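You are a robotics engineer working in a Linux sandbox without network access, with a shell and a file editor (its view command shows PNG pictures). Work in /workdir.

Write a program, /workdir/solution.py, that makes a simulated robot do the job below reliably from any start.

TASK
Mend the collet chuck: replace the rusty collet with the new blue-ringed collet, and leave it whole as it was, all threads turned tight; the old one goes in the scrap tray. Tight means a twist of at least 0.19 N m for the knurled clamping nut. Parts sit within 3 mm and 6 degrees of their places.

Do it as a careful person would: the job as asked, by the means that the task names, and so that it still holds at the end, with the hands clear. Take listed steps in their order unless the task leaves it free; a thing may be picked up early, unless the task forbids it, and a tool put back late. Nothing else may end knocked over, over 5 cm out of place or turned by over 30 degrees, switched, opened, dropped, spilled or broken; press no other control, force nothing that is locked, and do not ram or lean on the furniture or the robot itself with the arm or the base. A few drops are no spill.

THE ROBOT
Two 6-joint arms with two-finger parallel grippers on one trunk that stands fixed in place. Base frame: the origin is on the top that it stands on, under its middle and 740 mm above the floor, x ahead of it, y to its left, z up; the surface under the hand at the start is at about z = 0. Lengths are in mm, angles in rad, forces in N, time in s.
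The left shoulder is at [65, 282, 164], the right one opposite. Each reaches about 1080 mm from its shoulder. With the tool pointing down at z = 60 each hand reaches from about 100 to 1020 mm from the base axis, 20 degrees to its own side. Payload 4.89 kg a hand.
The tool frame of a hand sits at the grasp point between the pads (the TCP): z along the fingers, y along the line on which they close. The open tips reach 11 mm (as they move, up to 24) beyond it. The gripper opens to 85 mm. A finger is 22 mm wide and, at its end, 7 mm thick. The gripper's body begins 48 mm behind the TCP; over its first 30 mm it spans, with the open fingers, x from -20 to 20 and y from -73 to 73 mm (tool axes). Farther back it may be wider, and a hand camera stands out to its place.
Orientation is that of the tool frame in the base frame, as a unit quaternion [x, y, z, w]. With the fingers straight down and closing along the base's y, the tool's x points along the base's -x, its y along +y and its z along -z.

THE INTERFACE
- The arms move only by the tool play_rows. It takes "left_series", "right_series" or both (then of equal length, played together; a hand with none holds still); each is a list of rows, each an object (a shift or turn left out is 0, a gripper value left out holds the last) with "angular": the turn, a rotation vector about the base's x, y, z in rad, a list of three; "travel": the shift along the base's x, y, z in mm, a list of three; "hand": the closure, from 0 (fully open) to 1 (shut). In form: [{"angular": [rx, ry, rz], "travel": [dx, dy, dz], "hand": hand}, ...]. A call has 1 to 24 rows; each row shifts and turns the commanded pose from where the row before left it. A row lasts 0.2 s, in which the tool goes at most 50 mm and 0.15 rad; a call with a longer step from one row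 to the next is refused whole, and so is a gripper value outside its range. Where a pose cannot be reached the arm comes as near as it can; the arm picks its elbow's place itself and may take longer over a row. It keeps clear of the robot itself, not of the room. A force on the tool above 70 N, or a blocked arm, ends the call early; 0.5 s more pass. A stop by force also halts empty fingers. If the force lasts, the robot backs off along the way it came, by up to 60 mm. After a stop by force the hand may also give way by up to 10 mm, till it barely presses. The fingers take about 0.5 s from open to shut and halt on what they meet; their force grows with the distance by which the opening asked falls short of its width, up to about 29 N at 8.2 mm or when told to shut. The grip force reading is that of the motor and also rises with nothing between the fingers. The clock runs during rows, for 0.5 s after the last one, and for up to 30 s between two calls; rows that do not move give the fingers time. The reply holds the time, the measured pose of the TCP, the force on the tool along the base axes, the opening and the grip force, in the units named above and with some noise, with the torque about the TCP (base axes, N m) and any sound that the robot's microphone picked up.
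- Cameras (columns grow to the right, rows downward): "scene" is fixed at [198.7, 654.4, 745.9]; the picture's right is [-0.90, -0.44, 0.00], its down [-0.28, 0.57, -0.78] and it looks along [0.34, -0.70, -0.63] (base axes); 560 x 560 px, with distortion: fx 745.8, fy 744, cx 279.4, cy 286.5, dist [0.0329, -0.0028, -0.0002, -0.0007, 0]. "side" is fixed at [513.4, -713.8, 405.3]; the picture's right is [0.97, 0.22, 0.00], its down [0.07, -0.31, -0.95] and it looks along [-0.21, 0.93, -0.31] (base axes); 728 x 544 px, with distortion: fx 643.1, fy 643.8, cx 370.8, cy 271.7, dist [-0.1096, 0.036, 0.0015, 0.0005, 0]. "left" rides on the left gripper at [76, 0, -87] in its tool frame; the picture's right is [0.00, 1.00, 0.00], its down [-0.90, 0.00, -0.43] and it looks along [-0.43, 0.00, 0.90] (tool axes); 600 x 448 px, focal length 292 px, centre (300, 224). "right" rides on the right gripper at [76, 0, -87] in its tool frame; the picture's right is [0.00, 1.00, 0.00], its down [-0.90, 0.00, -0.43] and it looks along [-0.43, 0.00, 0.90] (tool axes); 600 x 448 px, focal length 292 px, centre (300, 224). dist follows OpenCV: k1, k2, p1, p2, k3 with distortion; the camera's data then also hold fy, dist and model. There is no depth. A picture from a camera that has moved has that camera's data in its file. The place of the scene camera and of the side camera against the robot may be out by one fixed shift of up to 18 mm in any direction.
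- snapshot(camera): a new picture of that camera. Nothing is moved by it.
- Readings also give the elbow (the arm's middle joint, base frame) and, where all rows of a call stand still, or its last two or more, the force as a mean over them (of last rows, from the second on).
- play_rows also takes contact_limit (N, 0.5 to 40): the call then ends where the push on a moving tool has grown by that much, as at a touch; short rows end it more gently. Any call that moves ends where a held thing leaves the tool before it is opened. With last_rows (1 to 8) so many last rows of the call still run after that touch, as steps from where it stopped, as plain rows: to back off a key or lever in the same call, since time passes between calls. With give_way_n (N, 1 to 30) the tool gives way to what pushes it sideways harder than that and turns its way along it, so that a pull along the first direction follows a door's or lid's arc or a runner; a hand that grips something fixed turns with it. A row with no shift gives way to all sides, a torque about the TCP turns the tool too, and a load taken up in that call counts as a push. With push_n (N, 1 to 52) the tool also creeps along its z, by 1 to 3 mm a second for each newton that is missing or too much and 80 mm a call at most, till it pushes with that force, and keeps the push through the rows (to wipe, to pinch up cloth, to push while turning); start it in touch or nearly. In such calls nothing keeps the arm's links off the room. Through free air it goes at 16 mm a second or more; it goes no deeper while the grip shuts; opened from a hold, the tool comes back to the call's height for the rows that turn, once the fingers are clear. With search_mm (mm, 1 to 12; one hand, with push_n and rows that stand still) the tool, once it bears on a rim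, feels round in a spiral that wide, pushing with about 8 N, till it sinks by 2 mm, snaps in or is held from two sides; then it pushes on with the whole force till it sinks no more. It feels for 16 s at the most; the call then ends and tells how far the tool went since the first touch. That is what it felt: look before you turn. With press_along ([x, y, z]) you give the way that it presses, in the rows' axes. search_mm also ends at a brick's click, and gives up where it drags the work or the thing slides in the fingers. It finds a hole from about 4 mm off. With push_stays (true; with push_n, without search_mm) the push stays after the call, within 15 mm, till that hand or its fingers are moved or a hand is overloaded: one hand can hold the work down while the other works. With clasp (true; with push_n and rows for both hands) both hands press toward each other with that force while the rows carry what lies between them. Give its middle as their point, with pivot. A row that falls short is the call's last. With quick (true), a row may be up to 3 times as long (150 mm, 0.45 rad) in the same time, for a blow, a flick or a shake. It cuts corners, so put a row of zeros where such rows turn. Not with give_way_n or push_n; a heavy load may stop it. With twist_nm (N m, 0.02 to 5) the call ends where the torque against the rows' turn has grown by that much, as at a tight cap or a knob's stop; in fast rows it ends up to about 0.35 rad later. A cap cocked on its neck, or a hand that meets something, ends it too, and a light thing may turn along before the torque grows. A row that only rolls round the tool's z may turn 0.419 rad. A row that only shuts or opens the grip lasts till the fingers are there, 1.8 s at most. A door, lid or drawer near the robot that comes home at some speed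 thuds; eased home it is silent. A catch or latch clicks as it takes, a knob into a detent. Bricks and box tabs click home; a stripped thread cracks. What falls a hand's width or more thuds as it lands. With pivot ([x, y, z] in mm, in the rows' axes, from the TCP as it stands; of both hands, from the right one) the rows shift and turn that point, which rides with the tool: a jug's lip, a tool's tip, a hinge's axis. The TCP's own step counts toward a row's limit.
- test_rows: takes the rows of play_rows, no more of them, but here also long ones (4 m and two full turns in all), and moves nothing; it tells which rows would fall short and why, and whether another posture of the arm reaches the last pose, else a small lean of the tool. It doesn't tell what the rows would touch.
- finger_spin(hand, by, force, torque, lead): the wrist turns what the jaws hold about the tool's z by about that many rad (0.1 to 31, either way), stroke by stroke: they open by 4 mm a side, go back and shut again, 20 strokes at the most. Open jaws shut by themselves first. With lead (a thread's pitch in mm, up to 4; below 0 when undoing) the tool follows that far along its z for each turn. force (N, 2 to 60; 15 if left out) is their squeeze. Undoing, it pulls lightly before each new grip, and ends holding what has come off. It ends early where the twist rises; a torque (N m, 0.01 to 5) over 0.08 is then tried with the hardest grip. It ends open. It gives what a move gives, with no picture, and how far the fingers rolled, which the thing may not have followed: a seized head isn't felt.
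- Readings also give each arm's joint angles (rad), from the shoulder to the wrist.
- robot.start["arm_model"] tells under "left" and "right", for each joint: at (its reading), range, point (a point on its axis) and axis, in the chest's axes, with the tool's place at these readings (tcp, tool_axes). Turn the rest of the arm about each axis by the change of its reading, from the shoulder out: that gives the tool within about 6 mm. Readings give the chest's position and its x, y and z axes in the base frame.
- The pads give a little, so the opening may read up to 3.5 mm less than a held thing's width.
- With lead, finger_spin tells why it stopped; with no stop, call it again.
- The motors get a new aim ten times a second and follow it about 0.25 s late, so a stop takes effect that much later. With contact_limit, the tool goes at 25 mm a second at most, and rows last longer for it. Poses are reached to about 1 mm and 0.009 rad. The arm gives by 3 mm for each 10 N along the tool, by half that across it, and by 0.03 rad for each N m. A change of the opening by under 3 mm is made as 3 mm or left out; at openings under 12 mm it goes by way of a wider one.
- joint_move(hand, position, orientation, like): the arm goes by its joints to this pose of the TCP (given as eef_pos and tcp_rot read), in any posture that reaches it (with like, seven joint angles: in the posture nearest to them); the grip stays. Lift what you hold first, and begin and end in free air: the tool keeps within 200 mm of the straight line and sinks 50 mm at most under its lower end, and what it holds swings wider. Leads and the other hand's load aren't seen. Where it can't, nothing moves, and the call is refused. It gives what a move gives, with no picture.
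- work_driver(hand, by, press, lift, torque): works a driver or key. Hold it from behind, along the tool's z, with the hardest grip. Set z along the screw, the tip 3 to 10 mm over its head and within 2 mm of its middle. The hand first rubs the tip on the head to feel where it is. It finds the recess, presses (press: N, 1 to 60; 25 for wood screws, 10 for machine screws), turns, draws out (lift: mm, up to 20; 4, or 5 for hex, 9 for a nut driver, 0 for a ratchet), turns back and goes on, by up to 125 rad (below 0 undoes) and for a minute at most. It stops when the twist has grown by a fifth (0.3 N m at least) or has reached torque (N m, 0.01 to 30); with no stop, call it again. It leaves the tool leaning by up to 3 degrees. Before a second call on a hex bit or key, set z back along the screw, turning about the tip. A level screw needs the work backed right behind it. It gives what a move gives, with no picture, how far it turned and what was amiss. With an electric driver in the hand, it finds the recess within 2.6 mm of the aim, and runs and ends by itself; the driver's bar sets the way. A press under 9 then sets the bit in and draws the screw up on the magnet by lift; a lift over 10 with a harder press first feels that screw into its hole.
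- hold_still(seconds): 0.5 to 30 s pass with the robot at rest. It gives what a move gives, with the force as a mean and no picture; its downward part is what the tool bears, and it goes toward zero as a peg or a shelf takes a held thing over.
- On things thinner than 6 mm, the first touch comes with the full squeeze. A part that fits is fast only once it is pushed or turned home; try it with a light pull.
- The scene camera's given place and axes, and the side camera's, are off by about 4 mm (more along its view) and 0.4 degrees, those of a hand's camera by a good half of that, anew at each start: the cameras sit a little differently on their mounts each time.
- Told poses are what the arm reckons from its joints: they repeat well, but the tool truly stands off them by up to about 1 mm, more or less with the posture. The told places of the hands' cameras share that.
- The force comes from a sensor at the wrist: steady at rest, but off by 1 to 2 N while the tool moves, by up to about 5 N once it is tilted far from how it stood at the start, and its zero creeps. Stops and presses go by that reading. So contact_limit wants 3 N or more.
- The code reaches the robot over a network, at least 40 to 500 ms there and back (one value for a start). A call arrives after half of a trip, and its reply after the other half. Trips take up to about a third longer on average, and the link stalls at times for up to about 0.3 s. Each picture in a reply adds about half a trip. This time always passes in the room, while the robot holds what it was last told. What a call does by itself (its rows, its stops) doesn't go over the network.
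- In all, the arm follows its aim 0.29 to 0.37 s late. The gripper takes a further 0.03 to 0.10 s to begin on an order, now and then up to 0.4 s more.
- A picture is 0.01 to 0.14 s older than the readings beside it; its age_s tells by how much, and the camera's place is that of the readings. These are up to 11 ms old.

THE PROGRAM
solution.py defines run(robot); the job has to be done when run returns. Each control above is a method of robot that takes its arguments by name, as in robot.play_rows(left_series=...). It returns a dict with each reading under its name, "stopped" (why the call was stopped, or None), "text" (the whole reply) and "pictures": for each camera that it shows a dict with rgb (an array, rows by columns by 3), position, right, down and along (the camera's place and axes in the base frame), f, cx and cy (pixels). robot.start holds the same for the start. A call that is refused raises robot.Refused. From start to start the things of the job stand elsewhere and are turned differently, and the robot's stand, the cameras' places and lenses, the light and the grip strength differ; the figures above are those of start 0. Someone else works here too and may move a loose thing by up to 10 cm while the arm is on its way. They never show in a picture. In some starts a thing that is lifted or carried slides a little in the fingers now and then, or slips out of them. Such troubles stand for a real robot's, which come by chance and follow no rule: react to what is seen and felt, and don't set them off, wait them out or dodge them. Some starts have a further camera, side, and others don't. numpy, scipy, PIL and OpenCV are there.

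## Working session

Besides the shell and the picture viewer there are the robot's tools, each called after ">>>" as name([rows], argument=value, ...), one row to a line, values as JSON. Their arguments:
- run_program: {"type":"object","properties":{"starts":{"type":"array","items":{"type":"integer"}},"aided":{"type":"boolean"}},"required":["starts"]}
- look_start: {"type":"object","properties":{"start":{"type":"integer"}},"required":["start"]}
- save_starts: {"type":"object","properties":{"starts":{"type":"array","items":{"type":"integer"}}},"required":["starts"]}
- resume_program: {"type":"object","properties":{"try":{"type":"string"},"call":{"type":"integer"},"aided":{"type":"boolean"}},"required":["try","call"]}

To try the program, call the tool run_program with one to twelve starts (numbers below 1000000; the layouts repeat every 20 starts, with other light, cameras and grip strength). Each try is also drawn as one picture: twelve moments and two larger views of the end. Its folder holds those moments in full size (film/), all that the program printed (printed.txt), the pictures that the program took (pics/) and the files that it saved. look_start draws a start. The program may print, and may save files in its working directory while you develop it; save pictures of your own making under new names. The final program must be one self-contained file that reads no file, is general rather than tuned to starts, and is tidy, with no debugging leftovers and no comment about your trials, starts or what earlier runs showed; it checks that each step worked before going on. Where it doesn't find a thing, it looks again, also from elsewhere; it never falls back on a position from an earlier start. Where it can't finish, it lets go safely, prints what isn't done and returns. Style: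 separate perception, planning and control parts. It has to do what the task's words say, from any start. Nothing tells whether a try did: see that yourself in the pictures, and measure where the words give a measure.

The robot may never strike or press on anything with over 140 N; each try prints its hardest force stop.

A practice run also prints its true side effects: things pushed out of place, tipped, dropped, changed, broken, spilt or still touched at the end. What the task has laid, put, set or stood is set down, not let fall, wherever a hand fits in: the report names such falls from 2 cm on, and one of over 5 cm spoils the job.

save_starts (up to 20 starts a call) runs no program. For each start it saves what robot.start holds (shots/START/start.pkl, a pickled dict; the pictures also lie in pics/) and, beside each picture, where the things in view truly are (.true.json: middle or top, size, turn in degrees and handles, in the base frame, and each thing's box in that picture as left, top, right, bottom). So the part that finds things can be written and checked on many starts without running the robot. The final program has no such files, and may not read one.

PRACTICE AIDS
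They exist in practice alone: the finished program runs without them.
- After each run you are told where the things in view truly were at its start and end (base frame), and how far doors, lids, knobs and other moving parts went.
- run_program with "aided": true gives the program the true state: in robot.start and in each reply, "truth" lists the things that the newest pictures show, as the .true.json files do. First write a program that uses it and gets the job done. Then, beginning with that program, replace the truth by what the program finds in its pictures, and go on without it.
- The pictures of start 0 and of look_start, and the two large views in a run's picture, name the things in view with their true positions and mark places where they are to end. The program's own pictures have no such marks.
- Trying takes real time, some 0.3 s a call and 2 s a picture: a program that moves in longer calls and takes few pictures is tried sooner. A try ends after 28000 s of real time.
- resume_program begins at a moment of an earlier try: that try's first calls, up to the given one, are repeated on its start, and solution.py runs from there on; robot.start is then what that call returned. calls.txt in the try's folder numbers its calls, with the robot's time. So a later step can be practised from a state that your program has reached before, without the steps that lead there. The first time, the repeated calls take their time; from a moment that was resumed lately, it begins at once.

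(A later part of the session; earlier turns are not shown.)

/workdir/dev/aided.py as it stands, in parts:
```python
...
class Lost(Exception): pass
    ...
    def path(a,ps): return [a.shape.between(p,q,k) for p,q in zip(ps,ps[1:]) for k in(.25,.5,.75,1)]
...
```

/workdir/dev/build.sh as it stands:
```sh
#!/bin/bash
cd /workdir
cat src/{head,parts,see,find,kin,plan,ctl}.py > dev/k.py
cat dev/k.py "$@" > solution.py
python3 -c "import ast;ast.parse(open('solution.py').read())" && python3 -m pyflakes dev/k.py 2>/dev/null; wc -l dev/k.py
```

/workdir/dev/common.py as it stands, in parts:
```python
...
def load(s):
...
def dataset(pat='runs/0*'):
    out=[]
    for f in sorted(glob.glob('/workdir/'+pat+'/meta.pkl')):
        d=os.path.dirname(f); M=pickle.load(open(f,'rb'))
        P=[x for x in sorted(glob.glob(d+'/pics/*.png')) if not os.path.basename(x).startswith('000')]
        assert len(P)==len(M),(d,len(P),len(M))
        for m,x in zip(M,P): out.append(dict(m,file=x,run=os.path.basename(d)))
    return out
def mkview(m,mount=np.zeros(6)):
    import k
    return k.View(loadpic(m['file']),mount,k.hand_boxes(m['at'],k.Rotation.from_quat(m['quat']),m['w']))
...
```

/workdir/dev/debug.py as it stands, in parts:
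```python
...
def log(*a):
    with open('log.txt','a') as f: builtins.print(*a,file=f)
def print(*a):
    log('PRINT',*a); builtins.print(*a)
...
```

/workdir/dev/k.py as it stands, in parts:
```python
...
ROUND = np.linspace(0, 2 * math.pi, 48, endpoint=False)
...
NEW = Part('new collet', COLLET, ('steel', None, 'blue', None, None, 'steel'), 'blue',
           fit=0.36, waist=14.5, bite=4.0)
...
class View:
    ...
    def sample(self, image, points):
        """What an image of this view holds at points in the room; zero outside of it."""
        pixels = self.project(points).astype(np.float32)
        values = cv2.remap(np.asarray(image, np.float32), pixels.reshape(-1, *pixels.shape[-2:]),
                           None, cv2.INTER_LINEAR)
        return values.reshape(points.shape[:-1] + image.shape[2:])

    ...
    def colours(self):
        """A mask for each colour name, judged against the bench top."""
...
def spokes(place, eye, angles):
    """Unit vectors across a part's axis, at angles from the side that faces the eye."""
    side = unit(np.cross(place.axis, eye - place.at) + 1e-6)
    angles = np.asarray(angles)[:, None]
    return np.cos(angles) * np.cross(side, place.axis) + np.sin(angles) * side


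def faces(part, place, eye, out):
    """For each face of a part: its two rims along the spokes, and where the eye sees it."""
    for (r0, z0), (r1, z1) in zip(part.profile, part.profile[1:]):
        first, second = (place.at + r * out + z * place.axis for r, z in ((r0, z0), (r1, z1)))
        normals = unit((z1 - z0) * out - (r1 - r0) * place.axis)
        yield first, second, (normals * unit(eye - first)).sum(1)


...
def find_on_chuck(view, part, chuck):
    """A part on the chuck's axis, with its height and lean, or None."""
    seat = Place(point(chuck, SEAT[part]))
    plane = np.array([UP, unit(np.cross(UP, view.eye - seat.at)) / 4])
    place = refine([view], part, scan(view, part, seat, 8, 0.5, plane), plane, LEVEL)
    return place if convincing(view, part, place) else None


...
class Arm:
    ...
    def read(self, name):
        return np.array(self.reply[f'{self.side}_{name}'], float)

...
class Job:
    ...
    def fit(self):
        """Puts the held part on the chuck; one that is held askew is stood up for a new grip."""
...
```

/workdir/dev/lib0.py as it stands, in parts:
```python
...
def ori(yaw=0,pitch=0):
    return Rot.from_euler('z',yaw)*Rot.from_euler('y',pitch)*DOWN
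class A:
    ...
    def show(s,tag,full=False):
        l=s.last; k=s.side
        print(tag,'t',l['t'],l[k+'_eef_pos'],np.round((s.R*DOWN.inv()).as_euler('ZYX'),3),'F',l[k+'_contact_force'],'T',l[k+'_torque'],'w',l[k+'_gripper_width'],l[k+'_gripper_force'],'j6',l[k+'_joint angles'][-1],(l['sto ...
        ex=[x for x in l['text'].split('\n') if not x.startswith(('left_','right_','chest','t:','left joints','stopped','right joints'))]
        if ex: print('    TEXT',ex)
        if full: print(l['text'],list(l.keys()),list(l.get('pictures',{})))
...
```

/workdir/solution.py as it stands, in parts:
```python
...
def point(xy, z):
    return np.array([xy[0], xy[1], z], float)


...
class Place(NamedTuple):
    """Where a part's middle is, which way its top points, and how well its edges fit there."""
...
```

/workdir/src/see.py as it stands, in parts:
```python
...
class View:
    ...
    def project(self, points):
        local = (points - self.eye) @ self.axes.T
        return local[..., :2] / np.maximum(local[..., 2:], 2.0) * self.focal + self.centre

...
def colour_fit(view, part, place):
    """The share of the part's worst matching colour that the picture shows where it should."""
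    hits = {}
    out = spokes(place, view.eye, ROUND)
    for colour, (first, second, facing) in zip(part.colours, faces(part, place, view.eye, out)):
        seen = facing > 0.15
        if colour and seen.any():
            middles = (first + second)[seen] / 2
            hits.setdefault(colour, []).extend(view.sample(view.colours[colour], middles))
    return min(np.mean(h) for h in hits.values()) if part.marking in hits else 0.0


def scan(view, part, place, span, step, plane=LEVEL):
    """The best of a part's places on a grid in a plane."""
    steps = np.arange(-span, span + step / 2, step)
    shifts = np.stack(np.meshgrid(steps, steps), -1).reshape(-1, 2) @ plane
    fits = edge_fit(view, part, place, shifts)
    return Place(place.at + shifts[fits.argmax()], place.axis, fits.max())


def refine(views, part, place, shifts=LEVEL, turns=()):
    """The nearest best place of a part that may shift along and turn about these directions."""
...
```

>>> run_program(starts=[0,2,13,4])

```text
start 0: the program ran to its end; ended at 595 s after 175 calls; force stops 0; side effects: none; picture: runs/013_start0/film.png
truly, at the start (base frame, mm): new blue-ringed collet middle [432.0, 78.0, 22.0], turned -166.0 degrees; brass thrust ring middle [320.0, 50.0, 94.0], turned -90.0 degrees; knurled clamping nut middle [320.0, 50.0, 85.0], turned -90.0 degrees; rusty collet middle [320.0, 50.0, 69.0], turned -90.0 degrees; scrap tray top [397.0, -104.0, 4.0], turned -79.0 degrees; leaflet middle [655.0, 150.0, 133.0], turned -99.0 degrees; new yellow-ringed collet middle [340.0, 364.0, 27.0], turned -90.0 degrees; new green-ringed collet middle [340.0, 236.0, 27.0], turned -90.0 degrees; scrap tray middle [397.0, -104.0, 15.0], turned -79.0 degrees; masking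 tape middle [660.0, 570.0, 13.0], turned -72.0 degrees
truly, at the end (base frame, mm): new blue-ringed collet middle [320.0, 50.0, 69.0], turned 172.0 degrees; brass thrust ring middle [319.0, 50.0, 94.0], turned -113.0 degrees; knurled clamping nut middle [320.0, 50.0, 85.0], turned -41.0 degrees; rusty collet middle [394.0, -103.0, 26.0], turned -113.0 degrees; scrap tray top [397.0, -104.0, 4.0], turned -79.0 degrees; new green-ringed collet middle [340.0, 236.0, 27.0], turned -90.0 degrees; scrap tray middle [397.0, -104.0, 15.0], turned -79.0 degrees; leaflet middle [655.0, 150.0, 133.0], turned -99.0 degrees; new yellow-ringed collet middle [340.0, 364.0, 27.0], turned -90.0 degrees
Done: find the chuck, the scrap tray and the new collet.
Done: take off the nut.
Done: take off the thrust ring.
Done: put the rusty collet in the tray.
Done: put in the new collet.
Done: put on the thrust ring.
Done: put on the nut and tighten it.
The nut bore a twist of 0.33 N m.

start 2: the program ran to its end; ended at 604 s after 180 calls; force stops 0; side effects: none; picture: runs/013_start2/film.png
truly, at the start (base frame, mm): new blue-ringed collet middle [167.0, 64.0, 22.0], turned 103.0 degrees; brass thrust ring middle [320.0, 0.0, 94.0], turned -90.0 degrees; knurled clamping nut middle [320.0, 0.0, 85.0], turned -90.0 degrees; rusty collet middle [320.0, 0.0, 69.0], turned -90.0 degrees; scrap tray top [233.0, -177.0, 4.0], turned -133.0 degrees; leaflet middle [648.0, 111.0, 133.0], turned -100.0 degrees; new green-ringed collet middle [340.0, 186.0, 27.0], turned -90.0 degrees; new yellow-ringed collet middle [340.0, 314.0, 27.0], turned -90.0 degrees
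truly, at the end (base frame, mm): new blue-ringed collet middle [320.0, 0.0, 69.0], turned 104.0 degrees; brass thrust ring middle [320.0, 0.0, 94.0], turned -136.0 degrees; knurled clamping nut middle [320.0, 0.0, 85.0], turned 26.0 degrees; rusty collet middle [234.0, -177.0, 26.0], turned -113.0 degrees; scrap tray top [233.0, -177.0, 4.0], turned -133.0 degrees; new green-ringed collet middle [340.0, 186.0, 27.0], turned -90.0 degrees; scrap tray middle [233.0, -177.0, 15.0], turned -133.0 degrees; leaflet middle [648.0, 111.0, 133.0], turned -100.0 degrees; new yellow-ringed collet middle [340.0, 314.0, 27.0], turned -90.0 degrees
Done: find the chuck, the scrap tray and the new collet.
Done: take off the nut.
Done: take off the thrust ring.
Done: put the rusty collet in the tray.
Done: put in the new collet.
The thrust ring: it slipped out of the fingers.
Done: put on the thrust ring.
Done: put on the nut and tighten it.
The nut bore a twist of 0.32 N m.

start 13: the program ran to its end; ended at 708 s after 203 calls; force stops 0; side effects: none; picture: runs/013_start13/film.png
truly, at the start (base frame, mm): new blue-ringed collet middle [136.0, 20.0, 22.0], turned -32.0 degrees; brass thrust ring middle [270.0, 0.0, 94.0], turned -90.0 degrees; knurled clamping nut middle [270.0, 0.0, 85.0], turned -90.0 degrees; rusty collet middle [270.0, 0.0, 69.0], turned -90.0 degrees; scrap tray top [408.0, -270.0, 4.0], turned -118.0 degrees; leaflet middle [447.0, 110.0, 133.0], turned -88.0 degrees; scrap tray middle [408.0, -270.0, 15.0], turned -118.0 degrees; new green-ringed collet middle [290.0, 186.0, 27.0], turned -90.0 degrees
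truly, at the end (base frame, mm): new blue-ringed collet middle [270.0, 0.0, 69.0], turned -8.0 degrees; brass thrust ring middle [138.0, 116.0, 5.0], turned -135.0 degrees; knurled clamping nut middle [263.0, -172.0, 19.0], turned -88.0 degrees; rusty collet middle [409.0, -271.0, 26.0], turned -90.0 degrees; scrap tray top [408.0, -270.0, 4.0], turned -118.0 degrees; leaflet middle [447.0, 110.0, 133.0], turned -88.0 degrees; scrap tray middle [408.0, -270.0, 15.0], turned -118.0 degrees; new green-ringed collet middle [290.0, 186.0, 27.0], turned -90.0 degrees; new yellow-ringed collet middle [290.0, 314.0, 27.0], turned -90.0 degrees
Done: find the chuck, the scrap tray and the new collet.
Done: take off the nut.
Done: take off the thrust ring.
Done: put the rusty collet in the tray.
Stopped: the new collet is not to be seen. Not done: put in the new collet; put on the thrust ring; put on the nut and tighten it.

start 4: the program ran to its end; ended at 224 s after 80 calls; force stops 0; side effects: none; picture: runs/013_start4/film.png
truly, at the start (base frame, mm): new blue-ringed collet middle [98.0, 235.0, 22.0], turned -154.0 degrees; brass thrust ring middle [220.0, 100.0, 94.0], turned -90.0 degrees; knurled clamping nut middle [220.0, 100.0, 85.0], turned -90.0 degrees; rusty collet middle [220.0, 100.0, 69.0], turned -90.0 degrees; scrap tray top [204.0, -133.0, 4.0], turned -61.0 degrees; leaflet middle [497.0, 158.0, 133.0], turned -82.0 degrees; new yellow-ringed collet middle [240.0, 414.0, 27.0], turned -90.0 degrees; scrap tray middle [204.0, -133.0, 15.0], turned -61.0 degrees; new green-ringed collet middle [240.0, 286.0, 27.0], turned -90.0 degrees; masking tape middle [560.0, 620.0, 13.0], turned -72.0 degrees
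truly, at the end (base frame, mm): new blue-ringed collet middle [98.0, 235.0, 22.0], turned -154.0 degrees; brass thrust ring middle [220.0, 100.0, 94.0], turned -90.0 degrees; knurled clamping nut middle [220.0, 100.0, 85.0], turned -90.0 degrees; rusty collet middle [220.0, 100.0, 69.0], turned -90.0 degrees; scrap tray top [204.0, -133.0, 4.0], turned -61.0 degrees; leaflet middle [497.0, 158.0, 133.0], turned -82.0 degrees; new green-ringed collet middle [240.0, 286.0, 27.0], turned -90.0 degrees
Stopped: the new collet is not to be seen. Not done: find the chuck, the scrap tray and the new collet; take off the nut; take off the thrust ring; put the rusty collet in the tray; put in the new collet; put on the thrust ring; put on the nut and tighten it.
```

```bash
cd /workdir && cut -c1-190 runs/013_start4/log.txt | head -130
```

```text
1 l run/survey/move 1.5 [453.4, 409.1, 387.2] 0.0 0.0 F [-0.1, 0.0, 0.0] Tz 0.0 w 85.1  
2 r run/survey/move 3.3 [474.6, 12.2, 339.3] -0.0 0.0 F [0.1, 0.0, -0.5] Tz -0.01 w 85.1  
3 l views_from/go/move 8.2 [399.9, 209.6, 339.8] -0.0 0.62 F [0.9, -0.4, -1.1] Tz -0.04 w 85.1  
4   LOOK left
      find_chuck  [218.8, 97.4, 85.0] tilt 0.00 fit 1.33  (1.0s)
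      find_tray  [202.0, -139.0, 4.0] tilt 0.00 fit 0.86  (0.3s)
5 r views_from/go/move 14.6 [399.9, -209.6, 341.1] 0.01 0.62 F [1.6, -0.4, 1.1] Tz -0.01 w 85.1  
6   LOOK right
      find_chuck  [217.0, 108.2, 85.0] tilt 0.00 fit 1.18  (0.8s)
      find_tray  [199.0, -130.0, 4.0] tilt 0.00 fit 0.98  (0.2s)
7 l views_from/go/move 19.7 [350.4, 130.3, 339.6] 0.0 0.1 F [-0.2, -0.2, -0.1] Tz -0.01 w 85.1  
8   LOOK left
      find_chuck  [220.0, 98.6, 85.0] tilt 0.00 fit 1.30  (0.8s)
      find_tray  [199.0, -139.0, 4.0] tilt 0.00 fit 0.86  (0.2s)
9 r views_from/go/move 24.9 [350.9, -130.3, 339.9] -0.0 0.1 F [0.2, -0.1, -0.4] Tz 0.01 w 85.1  
10   LOOK right
      find_chuck  [214.0, 105.2, 85.0] tilt 0.00 fit 1.23  (1.0s)
      find_tray  [199.0, -133.0, 4.0] tilt 0.00 fit 0.95  (0.3s)
11 l views_from/go/move 30.7 [379.0, 303.2, 339.4] 0.05 0.01 F [-0.6, -0.5, 0.0] Tz 0.0 w 85.1  
12 r views_from/go/move 34.7 [218.2, 97.6, 339.6] 1.02 -0.0 F [0.1, 0.0, -0.1] Tz 0.01 w 85.1  
13 r views_from/go/move 37.5 [219.4, 97.4, 190.3] 1.02 -0.0 F [-0.3, 0.3, 0.0] Tz 0.02 w 85.1  
14   LOOK right
15 r views_from/go/move 43.9 [219.2, 97.7, 167.6] 3.03 -0.0 F [-0.4, -0.1, 0.3] Tz -0.01 w 85.1  
16 r views_from/go/move 45.5 [219.2, 97.5, 135.3] 3.03 -0.0 F [0.0, 0.0, 0.1] Tz 0.0 w 85.1  
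17   LOOK right
18 r views_from/go/move 47.7 [218.3, 97.5, 167.4] 3.03 0.0 F [0.2, 0.0, -0.3] Tz -0.01 w 85.1  
19 r views_from/go/move 53.5 [218.5, 97.6, 167.1] 0.82 0.0 F [-0.1, 0.2, -0.2] Tz 0.0 w 85.1  
20 r views_from/go/move 58.9 [218.7, 97.8, 167.6] -0.97 0.0 F [-0.1, 0.3, -0.4] Tz -0.01 w 85.1  
21 r views_from/go/move 60.4 [218.8, 96.5, 135.4] -0.98 0.0 F [0.1, -0.1, -0.1] Tz 0.01 w 85.1  
22   LOOK right
23 r views_from/go/move 62.6 [218.8, 96.4, 168.0] -0.98 -0.0 F [-0.3, 0.2, -0.5] Tz -0.01 w 85.1  
24 r views_from/go/move 68.4 [218.8, 97.8, 167.4] 1.02 -0.01 F [0.1, 0.1, -0.4] Tz 0.0 w 85.1  
25 r views_from/go/move 70.2 [219.0, 98.0, 121.9] 1.02 0.0 F [-0.2, -0.3, -0.3] Tz 0.0 w 85.1  
26   LOOK right
      calibrate  [[1.2113, 0.686, 8.0955, -0.0, 0.0013, 0.0008], [220.1873, 99.8828]]  (0.5s)
27 r views_from/go/move 74.8 [218.7, 98.0, 340.1] 1.02 0.01 F [-0.4, 0.1, -0.5] Tz -0.01 w 85.1  
28 r views_from/go/move 79.8 [274.4, -273.5, 340.0] 0.06 -0.0 F [0.0, 0.3, -0.3] Tz 0.0 w 85.1  
29 l views_from/go/move 83.5 [220.4, 99.7, 340.3] -0.72 -0.01 F [0.2, -0.1, -0.3] Tz 0.02 w 85.1  
30 l views_from/go/move 86.3 [219.8, 100.6, 189.7] -0.72 0.0 F [-0.3, -0.1, 0.3] Tz 0.0 w 85.1  
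31   LOOK left
32 l views_from/go/move 92.7 [220.4, 100.2, 168.6] 1.28 0.0 F [-0.5, -0.2, 0.5] Tz 0.02 w 85.1  
33 l views_from/go/move 94.3 [219.6, 99.6, 135.0] 1.28 0.0 F [-0.4, -0.3, 0.2] Tz 0.02 w 85.1  
34   LOOK left
35 l views_from/go/move 96.7 [220.0, 100.2, 168.0] 1.28 0.0 F [-0.4, -0.3, 0.0] Tz 0.01 w 85.1  
36 l views_from/go/move 102.4 [220.0, 99.8, 167.8] -0.92 -0.0 F [-0.4, -0.1, 0.5] Tz 0.02 w 85.1  
37 l views_from/go/move 107.8 [220.5, 100.0, 167.8] -2.72 -0.01 F [-0.4, 0.1, 0.3] Tz 0.02 w 85.1  
38 l views_from/go/move 109.4 [219.4, 99.6, 135.2] -2.72 0.0 F [-0.2, -0.2, 0.1] Tz 0.02 w 85.1  
39   LOOK left
40 l views_from/go/move 111.7 [219.2, 99.5, 167.8] -2.72 0.0 F [-0.6, -0.1, 0.0] Tz -0.01 w 85.1  
41 l views_from/go/move 117.4 [220.9, 99.6, 168.7] -0.73 -0.0 F [-0.6, -0.4, -0.1] Tz -0.01 w 85.1  
42 l views_from/go/move 119.2 [220.4, 100.3, 121.5] -0.72 -0.0 F [-0.3, -0.7, -0.2] Tz 0.01 w 85.1  
43   LOOK left
      calibrate  [[1.114, -0.0438, 0.7291, -0.002, -0.0017, -0.0005], [219.5459, 100.1327]]  (0.5s)
44 l views_from/go/move 124.4 [219.7, 99.7, 340.0] -0.72 -0.0 F [-0.4, -0.2, 0.0] Tz 0.01 w 85.1  
45 l views_from/go/move 130.2 [372.4, 559.3, 601.0] 0.83 -0.0 F [-0.2, -0.7, 0.1] Tz 0.0 w 85.1  
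46 l views_from/go/move 132.8 [330.5, 625.5, 639.8] 1.06 0.0 F [0.0, -0.4, 0.4] Tz 0.01 w 85.1  
47 r views_from/go/move 138.1 [159.0, 180.8, 340.3] 1.42 -0.0 F [-0.2, 0.2, -0.4] Tz 0.02 w 85.1  
48 r views_from/go/move 139.3 [158.2, 180.6, 340.5] 1.42 -0.0 F [0.0, 0.2, -0.3] Tz -0.01 w 85.1  
49 r views_from/go/move 141.3 [158.2, 180.7, 340.4] 1.42 0.0 F [-0.1, 0.1, -0.2] Tz 0.0 w 85.1  
50 r views_from/go/move 147.3 [274.5, -272.6, 339.7] 0.06 -0.0 F [0.3, 0.3, 0.4] Tz 0.0 w 85.1  
51 r views_from/go/move 148.5 [274.6, -272.5, 339.7] 0.06 -0.0 F [0.3, 0.3, 0.1] Tz 0.0 w 85.1  
52 l views_from/go/move 154.3 [403.5, 217.0, 344.3] 0.02 0.61 F [0.7, -0.5, -0.5] Tz -0.04 w 85.1  
53 l views_from/go/move 155.8 [400.6, 210.0, 340.2] -0.0 0.62 F [0.5, -0.4, -1.0] Tz -0.02 w 85.1  
54   LOOK left
55 r views_from/go/move 160.1 [399.6, -210.2, 340.5] -0.0 0.62 F [1.6, -0.7, 1.3] Tz -0.05 w 85.1  
56   LOOK right
57 l views_from/go/move 164.6 [349.8, 130.2, 339.9] 0.0 0.1 F [-0.2, 0.0, 0.0] Tz 0.0 w 85.1  
58   LOOK left
59 r views_from/go/move 169.0 [350.5, -130.2, 339.6] -0.0 0.1 F [0.7, -0.5, 0.1] Tz 0.01 w 85.1  
60   LOOK right
61 l views_from/go/move 175.1 [330.1, 379.3, 340.1] -0.01 0.3 F [-0.5, -0.6, -0.3] Tz -0.03 w 85.1  
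62   LOOK left
63 r views_from/go/move 181.3 [329.2, -380.0, 339.5] 0.0 0.3 F [1.1, -0.3, 0.2] Tz -0.01 w 85.1  
64   LOOK right
65 l views_from/go/move 186.7 [329.9, 240.0, 340.1] -1.19 0.0 F [-0.7, -0.1, 0.3] Tz 0.03 w 85.1  
66   LOOK left
67 r views_from/go/move 192.1 [330.2, -240.1, 339.5] 1.2 0.0 F [0.2, 0.1, -0.2] Tz 0.0 w 85.1  
68   LOOK right
69 l views_from/go/move 198.6 [329.8, 240.0, 339.4] 1.12 0.0 F [-0.4, -0.4, 0.4] Tz 0.02 w 85.1  
70 l views_from/go/move 200.4 [329.9, 239.9, 340.2] 1.2 0.0 F [-0.4, -0.3, 0.3] Tz 0.0 w 85.1  
71   LOOK left
72 r views_from/go/move 207.3 [330.2, -239.6, 339.6] -1.12 0.0 F [0.3, 0.2, 0.0] Tz -0.01 w 85.1  
73 r views_from/go/move 209.0 [330.2, -239.6, 339.5] -1.2 -0.0 F [0.4, -0.4, 0.2] Tz -0.02 w 85.1  
74   LOOK right
75 l views_from/go/move 214.4 [519.6, 200.4, 340.0] 0.0 0.3 F [-0.4, -1.0, -0.2] Tz -0.06 w 85.1  
76   LOOK left
77 r views_from/go/move 219.7 [520.3, -199.8, 339.3] -0.0 0.3 F [0.5, -0.5, 0.5] Tz -0.01 w 85.1  
78   LOOK right
PRINT Stopped: the new collet is not to be seen. Not done: find the chuck, the scrap tray and the new collet; take off the nut; take off the thrust ring; put the rusty collet in the tray; pu
79 l run/stand_clear/move 222.1 [519.7, 200.5, 340.0] 0.0 0.3 F [-0.3, -0.7, -0.1] Tz -0.05 w 85.1  
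80 r run/stand_clear/move 223.7 [520.2, -199.9, 340.4] -0.01 0.3 F [0.7, -0.2, 0.5] Tz 0.01 w 85.1  
```

```bash
cd /workdir && grep -hE "find_on_chuck|find_held|calibrate|is_bare|in_tray" runs/013_start{0,2,13}/log.txt | cut -c1-170
```

```text
      calibrate  [[-2.435, -0.6469, 2.8371, 0.0014, -0.0015, -0.0011], [320.1284, 50.2393]]  (0.5s)
      calibrate  [[-0.2787, -1.5788, -4.1669, 0.0001, 0.0012, 0.0005], [319.281, 49.1353]]  (0.5s)
      find_on_chuck nut [319.4, 49.2, 85.4] tilt 0.00 fit 0.53 d [0.1, 0.1, 0.4] col 1.00 (0.1s)
      find_on_chuck nut [319.3, 49.3, 85.2] tilt 0.01 fit 0.59 d [0.0, 0.2, 0.2] col 0.99 (0.1s)
      find_held nut [153.6, 79.5, 95.8] tilt 0.00 fit 0.58 d [-0.4, -0.9, -4.1] col 1.00 (0.5s)
      is_bare  True  (0.0s)
      find_on_chuck thrust ring [319.2, 49.1, 94.2] tilt 0.02 fit 0.63 d [-0.1, -0.0, -0.1] col 1.00 (0.1s)
      find_on_chuck thrust ring [319.3, 49.2, 94.5] tilt 0.01 fit 0.70 d [-0.0, 0.1, 0.2] col 1.00 (0.1s)
      find_held thrust ring [225.4, 187.2, 84.9] tilt 0.01 fit 0.67 d [-0.2, -0.7, 0.1] col 1.00 (0.5s)
      is_bare  True  (0.0s)
      find_on_chuck rusty collet [318.5, 48.6, 69.6] tilt 0.03 fit 0.54 d [-0.8, -0.5, 0.6] col 0.89 (0.1s)
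      find_on_chuck rusty collet [318.7, 48.6, 69.9] tilt 0.02 fit 0.52 d [-0.5, -0.5, 0.9] col 0.84 (0.1s)
      find_held rusty collet [397.4, -101.4, 84.4] tilt 0.02 fit 0.64 d [0.5, -1.2, -1.5] col 0.88 (0.6s)
      find_in_tray rusty collet [393.7, -103.6, 26.0] tilt 0.00 fit 0.62  col 1.00 (0.2s)
      find_held new collet [318.9, 48.1, 110.7] tilt 0.01 fit 0.62 d [-0.2, -1.0, 0.5] col 0.98 (0.6s)
      find_on_chuck new collet [319.1, 49.1, 68.9] tilt 0.01 fit 0.61 d [-0.2, -0.1, -0.1] col 0.74 (0.1s)
      find_held thrust ring [318.8, 48.5, 107.9] tilt 0.02 fit 0.64 d [-0.6, -0.7, 0.1] col 1.00 (0.5s)
      find_on_chuck thrust ring [318.9, 48.7, 93.8] tilt 0.03 fit 0.59 d [-0.4, -0.5, -0.5] col 1.00 (0.1s)
      find_held nut [318.4, 49.8, 130.7] tilt 0.01 fit 0.59 d [-1.1, -0.4, 0.5] col 0.99 (0.6s)
      find_on_chuck nut [319.4, 49.1, 91.0] tilt 0.01 fit 0.55 d [0.1, -0.0, 6.0] col 1.00 (0.1s)
      find_on_chuck nut [319.3, 49.1, 84.6] tilt 0.01 fit 0.53 d [0.1, -0.0, -0.4] col 1.00 (0.1s)
      calibrate  [[-1.0064, -0.6689, 0.8916, -0.0011, 0.001, 0.0001], [320.0211, -0.5875]]  (0.5s)
      calibrate  [[-1.5142, 0.5157, -1.8007, -0.0042, 0.0006, -0.0], [320.3883, -0.996]]  (0.6s)
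      find_on_chuck nut [320.4, -1.0, 85.4] tilt 0.00 fit 0.58 d [-0.0, 0.0, 0.4] col 0.97 (0.1s)
      find_on_chuck nut [320.5, -0.8, 85.0] tilt 0.01 fit 0.62 d [0.1, 0.2, 0.0] col 0.99 (0.1s)
      find_held nut [226.4, 151.6, 97.6] tilt 0.00 fit 0.60 d [0.2, -0.8, -1.5] col 0.99 (0.5s)
      is_bare  True  (0.0s)
      find_on_chuck thrust ring [320.4, -1.1, 93.9] tilt 0.01 fit 0.65 d [-0.0, -0.1, -0.4] col 1.00 (0.1s)
      find_on_chuck thrust ring [320.4, -0.9, 94.2] tilt 0.01 fit 0.73 d [-0.0, 0.0, -0.1] col 1.00 (0.1s)
      find_held thrust ring [406.1, -154.9, 85.2] tilt 0.01 fit 0.70 d [-0.2, -0.8, 0.2] col 1.00 (0.5s)
      is_bare  True  (0.0s)
      find_on_chuck rusty collet [319.9, -1.2, 70.2] tilt 0.01 fit 0.51 d [-0.4, -0.2, 1.2] col 0.89 (0.1s)
      find_on_chuck rusty collet [319.8, -1.4, 69.9] tilt 0.02 fit 0.49 d [-0.6, -0.4, 0.9] col 0.84 (0.1s)
      find_held rusty collet [232.1, -175.8, 81.8] tilt 0.01 fit 0.63 d [0.4, -0.9, -3.8] col 0.85 (0.7s)
      find_in_tray rusty collet [234.4, -178.3, 26.0] tilt 0.00 fit 0.60  col 0.99 (0.3s)
      find_held new collet [320.2, -0.8, 111.0] tilt 0.00 fit 0.57 d [-0.6, -0.3, 0.2] col 1.00 (0.6s)
      find_on_chuck new collet [320.6, -1.0, 68.8] tilt 0.02 fit 0.57 d [0.2, 0.0, -0.2] col 0.86 (0.1s)
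      find_held thrust ring [320.2, -1.6, 108.9] tilt 0.01 fit 0.64 d [-0.3, -0.2, 0.3] col 1.00 (0.5s)
      find_on_chuck thrust ring [320.3, -1.1, 95.0] tilt 0.04 fit 0.60 d [-0.0, -0.1, 0.7] col 1.00 (0.1s)
      find_held nut [320.1, -0.7, 131.1] tilt 0.01 fit 0.59 d [-0.7, 0.2, 1.0] col 1.00 (0.6s)
      find_on_chuck nut [320.4, -1.1, 90.8] tilt 0.01 fit 0.59 d [0.0, -0.1, 5.8] col 0.97 (0.1s)
      find_on_chuck nut [320.2, -1.0, 85.6] tilt 0.02 fit 0.58 d [-0.1, 0.0, 0.6] col 0.96 (0.1s)
      calibrate  [[-1.9631, -0.8034, -0.2965, -0.0009, 0.0004, -0.0002], [270.1776, -0.0365]]  (0.4s)
      calibrate  [[1.3355, 1.3937, 1.4217, -0.0006, 0.0046, 0.0021], [269.2452, -0.0983]]  (0.6s)
      find_on_chuck nut [269.2, 0.2, 84.6] tilt 0.01 fit 0.49 d [-0.1, 0.3, -0.4] col 1.00 (0.1s)
      find_on_chuck nut [269.1, 0.0, 85.1] tilt 0.01 fit 0.52 d [-0.1, 0.1, 0.1] col 1.00 (0.1s)
      find_held nut [261.2, -171.4, 99.1] tilt 0.01 fit 0.55 d [-0.9, -0.0, 0.1] col 0.99 (0.7s)
      is_bare  True  (0.0s)
      find_on_chuck thrust ring [269.2, -0.3, 94.3] tilt 0.01 fit 0.64 d [-0.0, -0.2, 0.0] col 1.00 (0.1s)
      find_on_chuck thrust ring [269.3, -0.2, 94.3] tilt 0.02 fit 0.67 d [0.0, -0.1, 0.0] col 1.00 (0.1s)
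      find_held thrust ring [135.1, 115.7, 85.7] tilt 0.01 fit 0.71 d [-0.5, -0.6, 0.9] col 1.00 (0.6s)
      is_bare  True  (0.0s)
      find_on_chuck rusty collet [268.4, -0.6, 69.9] tilt 0.02 fit 0.52 d [-0.9, -0.5, 0.9] col 0.89 (0.1s)
      find_on_chuck rusty collet [269.0, -0.0, 69.7] tilt 0.02 fit 0.51 d [-0.3, 0.1, 0.7] col 0.85 (0.1s)
      find_held rusty collet [409.0, -268.9, 84.9] tilt 0.01 fit 0.60 d [0.1, -1.0, -1.3] col 0.84 (0.6s)
      find_in_tray rusty collet [408.7, -271.2, 26.0] tilt 0.00 fit 0.58  col 1.00 (0.2s)
      find_held new collet [153.1, -135.9, 102.0] tilt 0.01 fit 0.69 d [-0.1, -0.0, -0.1] col 0.89 (0.6s)
      is_bare  True  (0.0s)
      find_held new collet [269.2, 1.0, 111.4] tilt 0.01 fit 0.63 d [-0.3, 0.8, 0.9] col 0.91 (0.6s)
      find_on_chuck new collet None  (0.1s)
```

```bash
cd /workdir && grep -n -B22 -A14 "find_on_chuck new collet None" runs/013_start13/log.txt | cut -c1-190 | head -60; ls runs/013_start13/pics | grep png | tr '\n' ' '; echo; sed -n 44,52p runs/013_start4/calls.txt | cut -c1-300
```

```text
156-      find_loose new collet [154.6, -135.3, 22.0] tilt 0.00 fit 0.66  col 0.98 (0.3s)
157-121 r reach_for/go/move 390.0 [330.6, -626.4, 640.2] -1.05 0.0 F [0.2, -0.4, 0.8] Tz -0.01 w 85.1  
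158-122 l reach_for/go/move 391.6 [170.3, -120.2, 167.8] -2.36 -0.28 F [0.3, -0.6, -0.8] Tz -0.04 w 60.5  
159-123 l reach_for/go/move 393.6 [155.1, -135.3, 167.4] -2.36 -0.0 F [0.0, -0.1, -0.1] Tz 0.02 w 60.5  
160-124 l reach_for/go/move 395.2 [154.2, -135.5, 112.1] -2.35 -0.0 F [0.0, -0.2, 0.2] Tz 0.01 w 60.5  
161-125   LOOK left
162-      find_loose new collet [154.2, -135.3, 22.0] tilt 0.00 fit 0.58  col 0.80 (0.3s)
163-126 l reach_for/go/move 397.0 [154.3, -135.4, 91.3] -2.35 -0.0 F [-0.3, -0.5, 0.2] Tz 0.0 w 60.5  
164-127 l fetch/reach_for/feel_to 399.2 [154.4, -135.4, 56.2] -2.35 -0.0 F [0.0, -0.6, -0.1] Tz 0.01 w 60.5  
165-128   LOOK left
166-      find_loose new collet [154.3, -135.5, 22.0] tilt 0.00 fit 0.63  col 1.00 (0.3s)
167-129 l run/fetch/grip 401.0 [154.4, -135.3, 56.6] -2.35 -0.0 F [0.3, -0.1, 0.8] Tz 0.02 w 32.0  
168-130 l run/fetch/move 404.5 [153.8, -135.2, 167.6] -2.35 -0.0 F [-0.2, -0.1, -1.7] Tz -0.01 w 32.0  
169-131 l carry_over/go/move 407.4 [269.3, -0.1, 168.3] -1.97 0.0 F [0.1, -1.0, -1.4] Tz 0.01 w 32.0  
170-132 l carry_over/go/move 408.8 [269.4, 0.4, 144.7] -1.96 0.0 F [0.0, -0.5, -1.4] Tz 0.03 w 32.0  
171-133   LOOK left
172-      find_held new collet [269.2, 1.0, 111.4] tilt 0.01 fit 0.63 d [-0.3, 0.8, 0.9] col 0.91 (0.6s)
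173-134 l fit/stand_on/move 410.9 [270.3, -0.8, 145.1] -1.96 0.01 F [-0.1, -0.3, -1.6] Tz 0.03 w 32.0  
174-135 l fit/stand_on/feel_to 414.3 [269.3, -1.2, 103.6] -1.96 0.01 F [0.6, -0.9, -1.4] Tz 0.03 w 32.0  stopped in row 14 (left hand): the force on the tool changed by as much as 
175-136 l stand_on/let_go/grip 415.5 [269.3, -1.2, 103.8] -1.96 0.01 F [0.1, -0.6, 0.5] Tz 0.03 w 60.5  
176-137 l let_go/back_off/move 417.7 [268.9, -1.6, 158.5] -1.96 0.01 F [0.0, -0.5, -0.7] Tz 0.01 w 60.5  
177-138   LOOK left
178:      find_on_chuck new collet None  (0.1s)
179-      find_loose new collet None  (6.3s)
180-139 l views_from/go/move 425.8 [268.9, -1.5, 167.9] -1.96 0.01 F [0.0, -0.7, -0.6] Tz 0.02 w 85.1  
181-140 l views_from/go/move 431.2 [268.9, -0.8, 208.1] 0.0 -0.0 F [-0.3, -0.5, 0.0] Tz -0.01 w 85.1  
182-141   LOOK left
183-142 l views_from/go/move 441.5 [268.8, -0.3, 207.7] -1.6 -0.0 F [-0.4, -0.6, -0.4] Tz 0.01 w 85.1  
184-143   LOOK left
185-144 l views_from/go/move 449.5 [268.7, -0.2, 340.6] -1.6 -0.0 F [0.1, -0.3, -0.2] Tz 0.02 w 85.1  
186-145 l views_from/go/move 454.1 [274.7, 273.1, 340.7] -0.06 0.0 F [0.0, -1.0, 0.3] Tz 0.02 w 85.1  
187-146 r views_from/go/move 459.8 [395.9, -137.9, 410.3] 0.99 -0.0 F [0.2, -0.7, 2.0] Tz -0.01 w 85.1  
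188-147 r views_from/go/move 463.0 [268.7, 0.1, 339.9] 1.6 -0.0 F [0.1, -0.3, 0.5] Tz -0.01 w 85.1  
189-148 r views_from/go/move 465.4 [268.9, -0.6, 208.4] 1.6 -0.0 F [-0.5, 0.0, 1.8] Tz -0.01 w 85.1  
190-149   LOOK right
191-150 l views_from/go/move 474.9 [473.2, 269.0, 489.5] -0.05 0.0 F [0.1, -0.3, -0.3] Tz 0.01 w 85.1  
192-151 r views_from/go/move 478.7 [283.1, 266.2, 167.5] 1.17 0.0 F [-0.6, 0.0, 1.2] Tz 0.0 w 85.1  
000_left.png 000_right.png 000_scene.png 000_side.png 005_left.png 008_right.png 010_left.png 013_right.png 018_right.png 022_right.png 029_right.png 034_right.png 041_left.png 045_left.png 052_left.png 057_left.png 062_left.png 067_left.png 070_left.png 082_left.png 087_left.png 091_left.png 094_left.png 100_left.png 105_left.png 110_left.png 113_left.png 119_left.png 125_left.png 131_left.png 134_left.png 139_left.png 145_left.png 150_left.png 153_left.png 159_left.png 164_left.png 168_left.png 170_left.png 177_right.png 182_right.png 187_left.png 191_left.png 195_left.png 197_right.png 201_right.png 204_left.png 207_right.png 210_left.png 213_left.png 215_right.png 219_left.png 222_left.png 224_right.png 228_left.png 231_right.png 233_left.png 236_right.png 
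44 124.4 s play_rows
45 130.2 s play_rows
46 132.8 s play_rows
47 138.1 s play_rows
48 139.3 s play_rows
49 141.3 s play_rows
50 147.3 s play_rows
51 148.5 s play_rows
52 154.3 s play_rows
```

```bash
cd /workdir && cat >> dev/common.py <<'E'

def views(run):
    d='/workdir/runs/'+run; M=pickle.load(open(d+'/views.pkl','rb'))
    P=[x for x in sorted(glob.glob(d+'/pics/*.png')) if not os.path.basename(x).startswith('000')]
    assert len(P)==len(M),(d,len(P),len(M))
    return {m['n']:dict(m,file=x,run=run) for m,x in zip(M,P)}
def vw(m,mount=None): return mkview(m,m['mount'] if mount is None else mount)
E
cat > dev/t3.py <<'E'
import sys,time; sys.path.insert(0,'dev')
from common import *; from k import *
import k
ims=[]
for run in ('013_start13','013_start0','013_start2'):
    V=views(run); L=open(f'runs/{run}/log.txt').read().split('\n')
    for i,l in enumerate(L):
        if 'find_on_chuck new' in l:
            m=V[int(L[i-1].split()[0])]; v=vw(m)
            c=k.convincing; k.convincing=lambda *a:True; p=find_on_chuck(v,NEW,m['chuck']); k.convincing=c
            out=spokes(p,v.eye,ROUND)
            for colour,(a,b,f) in zip(NEW.colours,faces(NEW,p,v.eye,out)):
                s=f>.15
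                if colour and s.any():
                    px=v.sample(v.rgb,(a+b)[s]/2); hsv=cv2.cvtColor(px[None],cv2.COLOR_RGB2HSV)[0]
                    print(run,p.fit.round(2),colour,v.sample(v.colours[colour],(a+b)[s]/2).mean().round(2),np.median(hsv,0).round(2))
            hsv=cv2.cvtColor(v.rgb.astype(np.float32),cv2.COLOR_RGB2HSV); print(' bench',np.median(hsv[v.colours['bench']],0))
            ims.append(cv2.resize(v.rgb[100:380,160:440,::-1],None,fx=2,fy=2))
cv2.imwrite('dev/a.jpg',np.hstack(ims))
E
python3 dev/t3.py
```

```text
013_start13 0.6 blue 0.4 [221.59   0.46  42.8 ]
013_start13 0.6 steel 1.0 [2.0409e+02 2.0000e-02 2.3688e+02]
 bench [213.48837      0.28666666 118.        ]
013_start0 0.61 blue 0.74 [221.95   0.52  72.85]
013_start0 0.61 steel 1.0 [6.9290e+01 3.0000e-02 1.4699e+02]
 bench [211.9149      0.2795031 164.       ]
013_start2 0.57 blue 0.86 [223.02   0.58  66.27]
013_start2 0.57 steel 1.0 [1.9097e+02 3.0000e-02 1.2216e+02]
 bench [214.61539      0.31868133 132.        ]
```

View /workdir/dev/a.jpg

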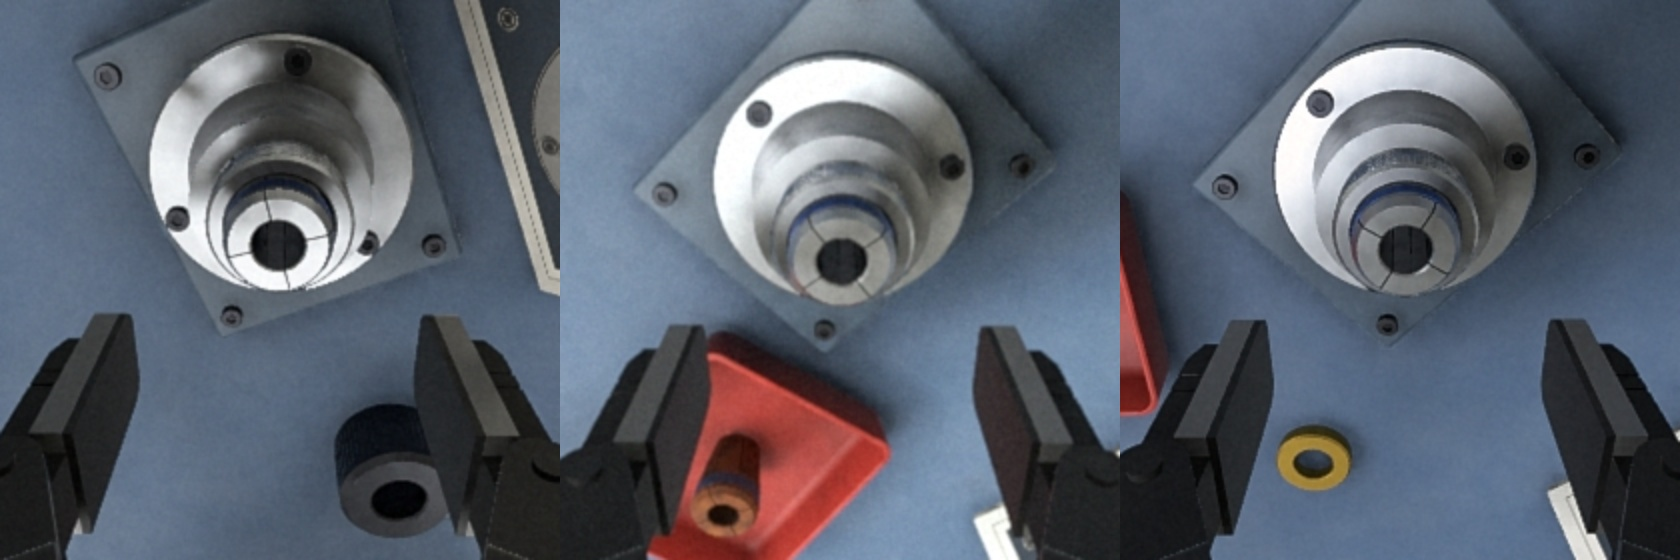

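```bash
cd /workdir && python3 - <<'E'
s=open('src/see.py').read()
a=s.index('    hits = {}'); b=s.index('def scan(')
s=s[:a]+'''    hits = {}
    out = spokes(place, view.eye, ROUND)
    for colour, (first, second, facing) in zip(part.colours, faces(part, place, view.eye, out)):
        if colour and facing.max() > 0.15:
            weights = np.maximum(facing - 0.1, 0)
            shown = view.sample(view.colours[colour], (first + second) / 2)
            hits[colour] = hits.get(colour, 0) + np.array([shown @ weights, weights.sum()])
    return min(shown / whole for shown, whole in hits.values()) if part.marking in hits else 0.0


'''+s[b:]
open('src/see.py','w').write(s)
E
dev/build.sh dev/debug.py
cat > dev/t4.py <<'E'
import sys,time; sys.path.insert(0,'dev')
from common import *; from k import *
R={}
for m in dataset():
    v=None
    for n in('new','green','yellow'):
        if n in m['truth']:
            c=np.array(m['truth'][n]['centre'])
            if c[2]>30: continue
            v=v or mkview(m); u=v.project(c)
            if not(25<u[0]<575 and 25<u[1]<420) or not v.open[int(u[1]),int(u[0])]: continue
            p=refine([v],NEW,scan(v,NEW,Place(point(c,22)),12,1.0)); d=np.linalg.norm(c-v.eye)
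            if p.fit>.36: R.setdefault((n,d<300),[]).append(colour_fit(v,NEW,p))
for k_ in sorted(R): print(k_,len(R[k_]),np.percentile(R[k_],[0,5,25,50,75,95,100]).round(2))
E
python3 dev/t4.py
cat dev/lib0.py > solution.py; cat >> solution.py <<'E'
def run(robot):
    a=A(robot,'right'); a.show('now')
    for goal,yaw,pitch in [((98,235,340),1.6,0),((98,235,250),1.6,0),((98,235,168),1.6,0),((98,235,120),1.6,0),((98,229,168),1.6,-.3),((98,229,55),1.6,-.3),((98,235,55),1.6,0),((170,170,168),1.4,0)]:
        d=np.array(goal)-a.p; w=(ori(yaw,pitch)*a.R.inv()).as_rotvec()
        r=robot.test_rows(right_series=[dict(travel=(d/8).tolist(),angular=(w/8).tolist())]*8)
        builtins.print(goal,pitch,r['text'][:330])
E
```

```text
1342 dev/k.py
('green', np.False_) 48 [0. 0. 0. 0. 0. 0. 0.]
('green', np.True_) 61 [0. 0. 0. 0. 0. 0. 0.]
('new', np.False_) 41 [0.   0.   0.42 0.89 0.98 1.   1.  ]
('new', np.True_) 22 [0.91 0.92 0.99 1.   1.   1.   1.  ]
('yellow', np.False_) 21 [0. 0. 0. 0. 0. 0. 0.]
```

>>> resume_program(try="013_start4", call=48)

```text
start 4: the program ran to its end; ended at 142 s after 8 calls; force stops 0; side effects: none; picture: runs/014_start4/film.png
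truly, at the start (base frame, mm): new blue-ringed collet middle [98.0, 235.0, 22.0], turned -154.0 degrees; brass thrust ring middle [220.0, 100.0, 94.0], turned -90.0 degrees; knurled clamping nut middle [220.0, 100.0, 85.0], turned -90.0 degrees; rusty collet middle [220.0, 100.0, 69.0], turned -90.0 degrees; scrap tray top [204.0, -133.0, 4.0], turned -61.0 degrees; leaflet middle [497.0, 158.0, 133.0], turned -82.0 degrees; new yellow-ringed collet middle [240.0, 414.0, 27.0], turned -90.0 degrees; scrap tray middle [204.0, -133.0, 15.0], turned -61.0 degrees; new green-ringed collet middle [240.0, 286.0, 27.0], turned -90.0 degrees; masking tape middle [560.0, 620.0, 13.0], turned -72.0 degrees
truly, at the end (base frame, mm): new blue-ringed collet middle [98.0, 235.0, 22.0], turned -154.0 degrees; brass thrust ring middle [220.0, 100.0, 94.0], turned -90.0 degrees; knurled clamping nut middle [220.0, 100.0, 85.0], turned -90.0 degrees; rusty collet middle [220.0, 100.0, 69.0], turned -90.0 degrees; scrap tray top [204.0, -133.0, 4.0], turned -61.0 degrees; new green-ringed collet middle [240.0, 286.0, 27.0], turned -90.0 degrees; new yellow-ringed collet middle [240.0, 414.0, 27.0], turned -90.0 degrees; leaflet middle [497.0, 158.0, 133.0], turned -82.0 degrees
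(98, 235, 340) 0 right hand would fall short: row 1, 2, 3, 4, 5, 6, 7, 8 (row 1: the arm would meet the other arm; short by 10.0 mm and 0.017 rad; no clear posture reaches the last pose from here; it does with the tool turned by [0.0, -0.262, 0.0] rad about the base axes)
(98, 235, 250) 0 right hand would fall short: row 1, 2, 3, 4, 5, 6, 7, 8 (row 1: the arm would meet the other arm; short by 15.0 mm and 0.017 rad; no clear posture reaches the last pose from here; it does with the tool turned by [0.0, -0.262, 0.0] rad about the base axes)
(98, 235, 168) 0 right hand would fall short: row 1, 2, 3, 4, 5, 6, 7, 8 (row 1: the arm would meet the other arm; short by 24.0 mm and 0.017 rad; another posture of the arm reaches the last pose)
(98, 235, 120) 0 right hand would fall short: row 1, 2, 3, 4, 5, 6, 7, 8 (row 1: the arm would meet the other arm; short by 29.0 mm and 0.017 rad; another posture of the arm reaches the last pose)
(98, 229, 168) -0.3 every row is in reach
(98, 229, 55) -0.3 every row is in reach
(98, 235, 55) 0 right hand would fall short: row 1, 2, 3, 4, 5, 6, 7, 8 (row 1: the arm would meet the other arm; short by 37.0 mm and 0.017 rad; another posture of the arm reaches the last pose)
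(170, 170, 168) 0 every row is in reach
```

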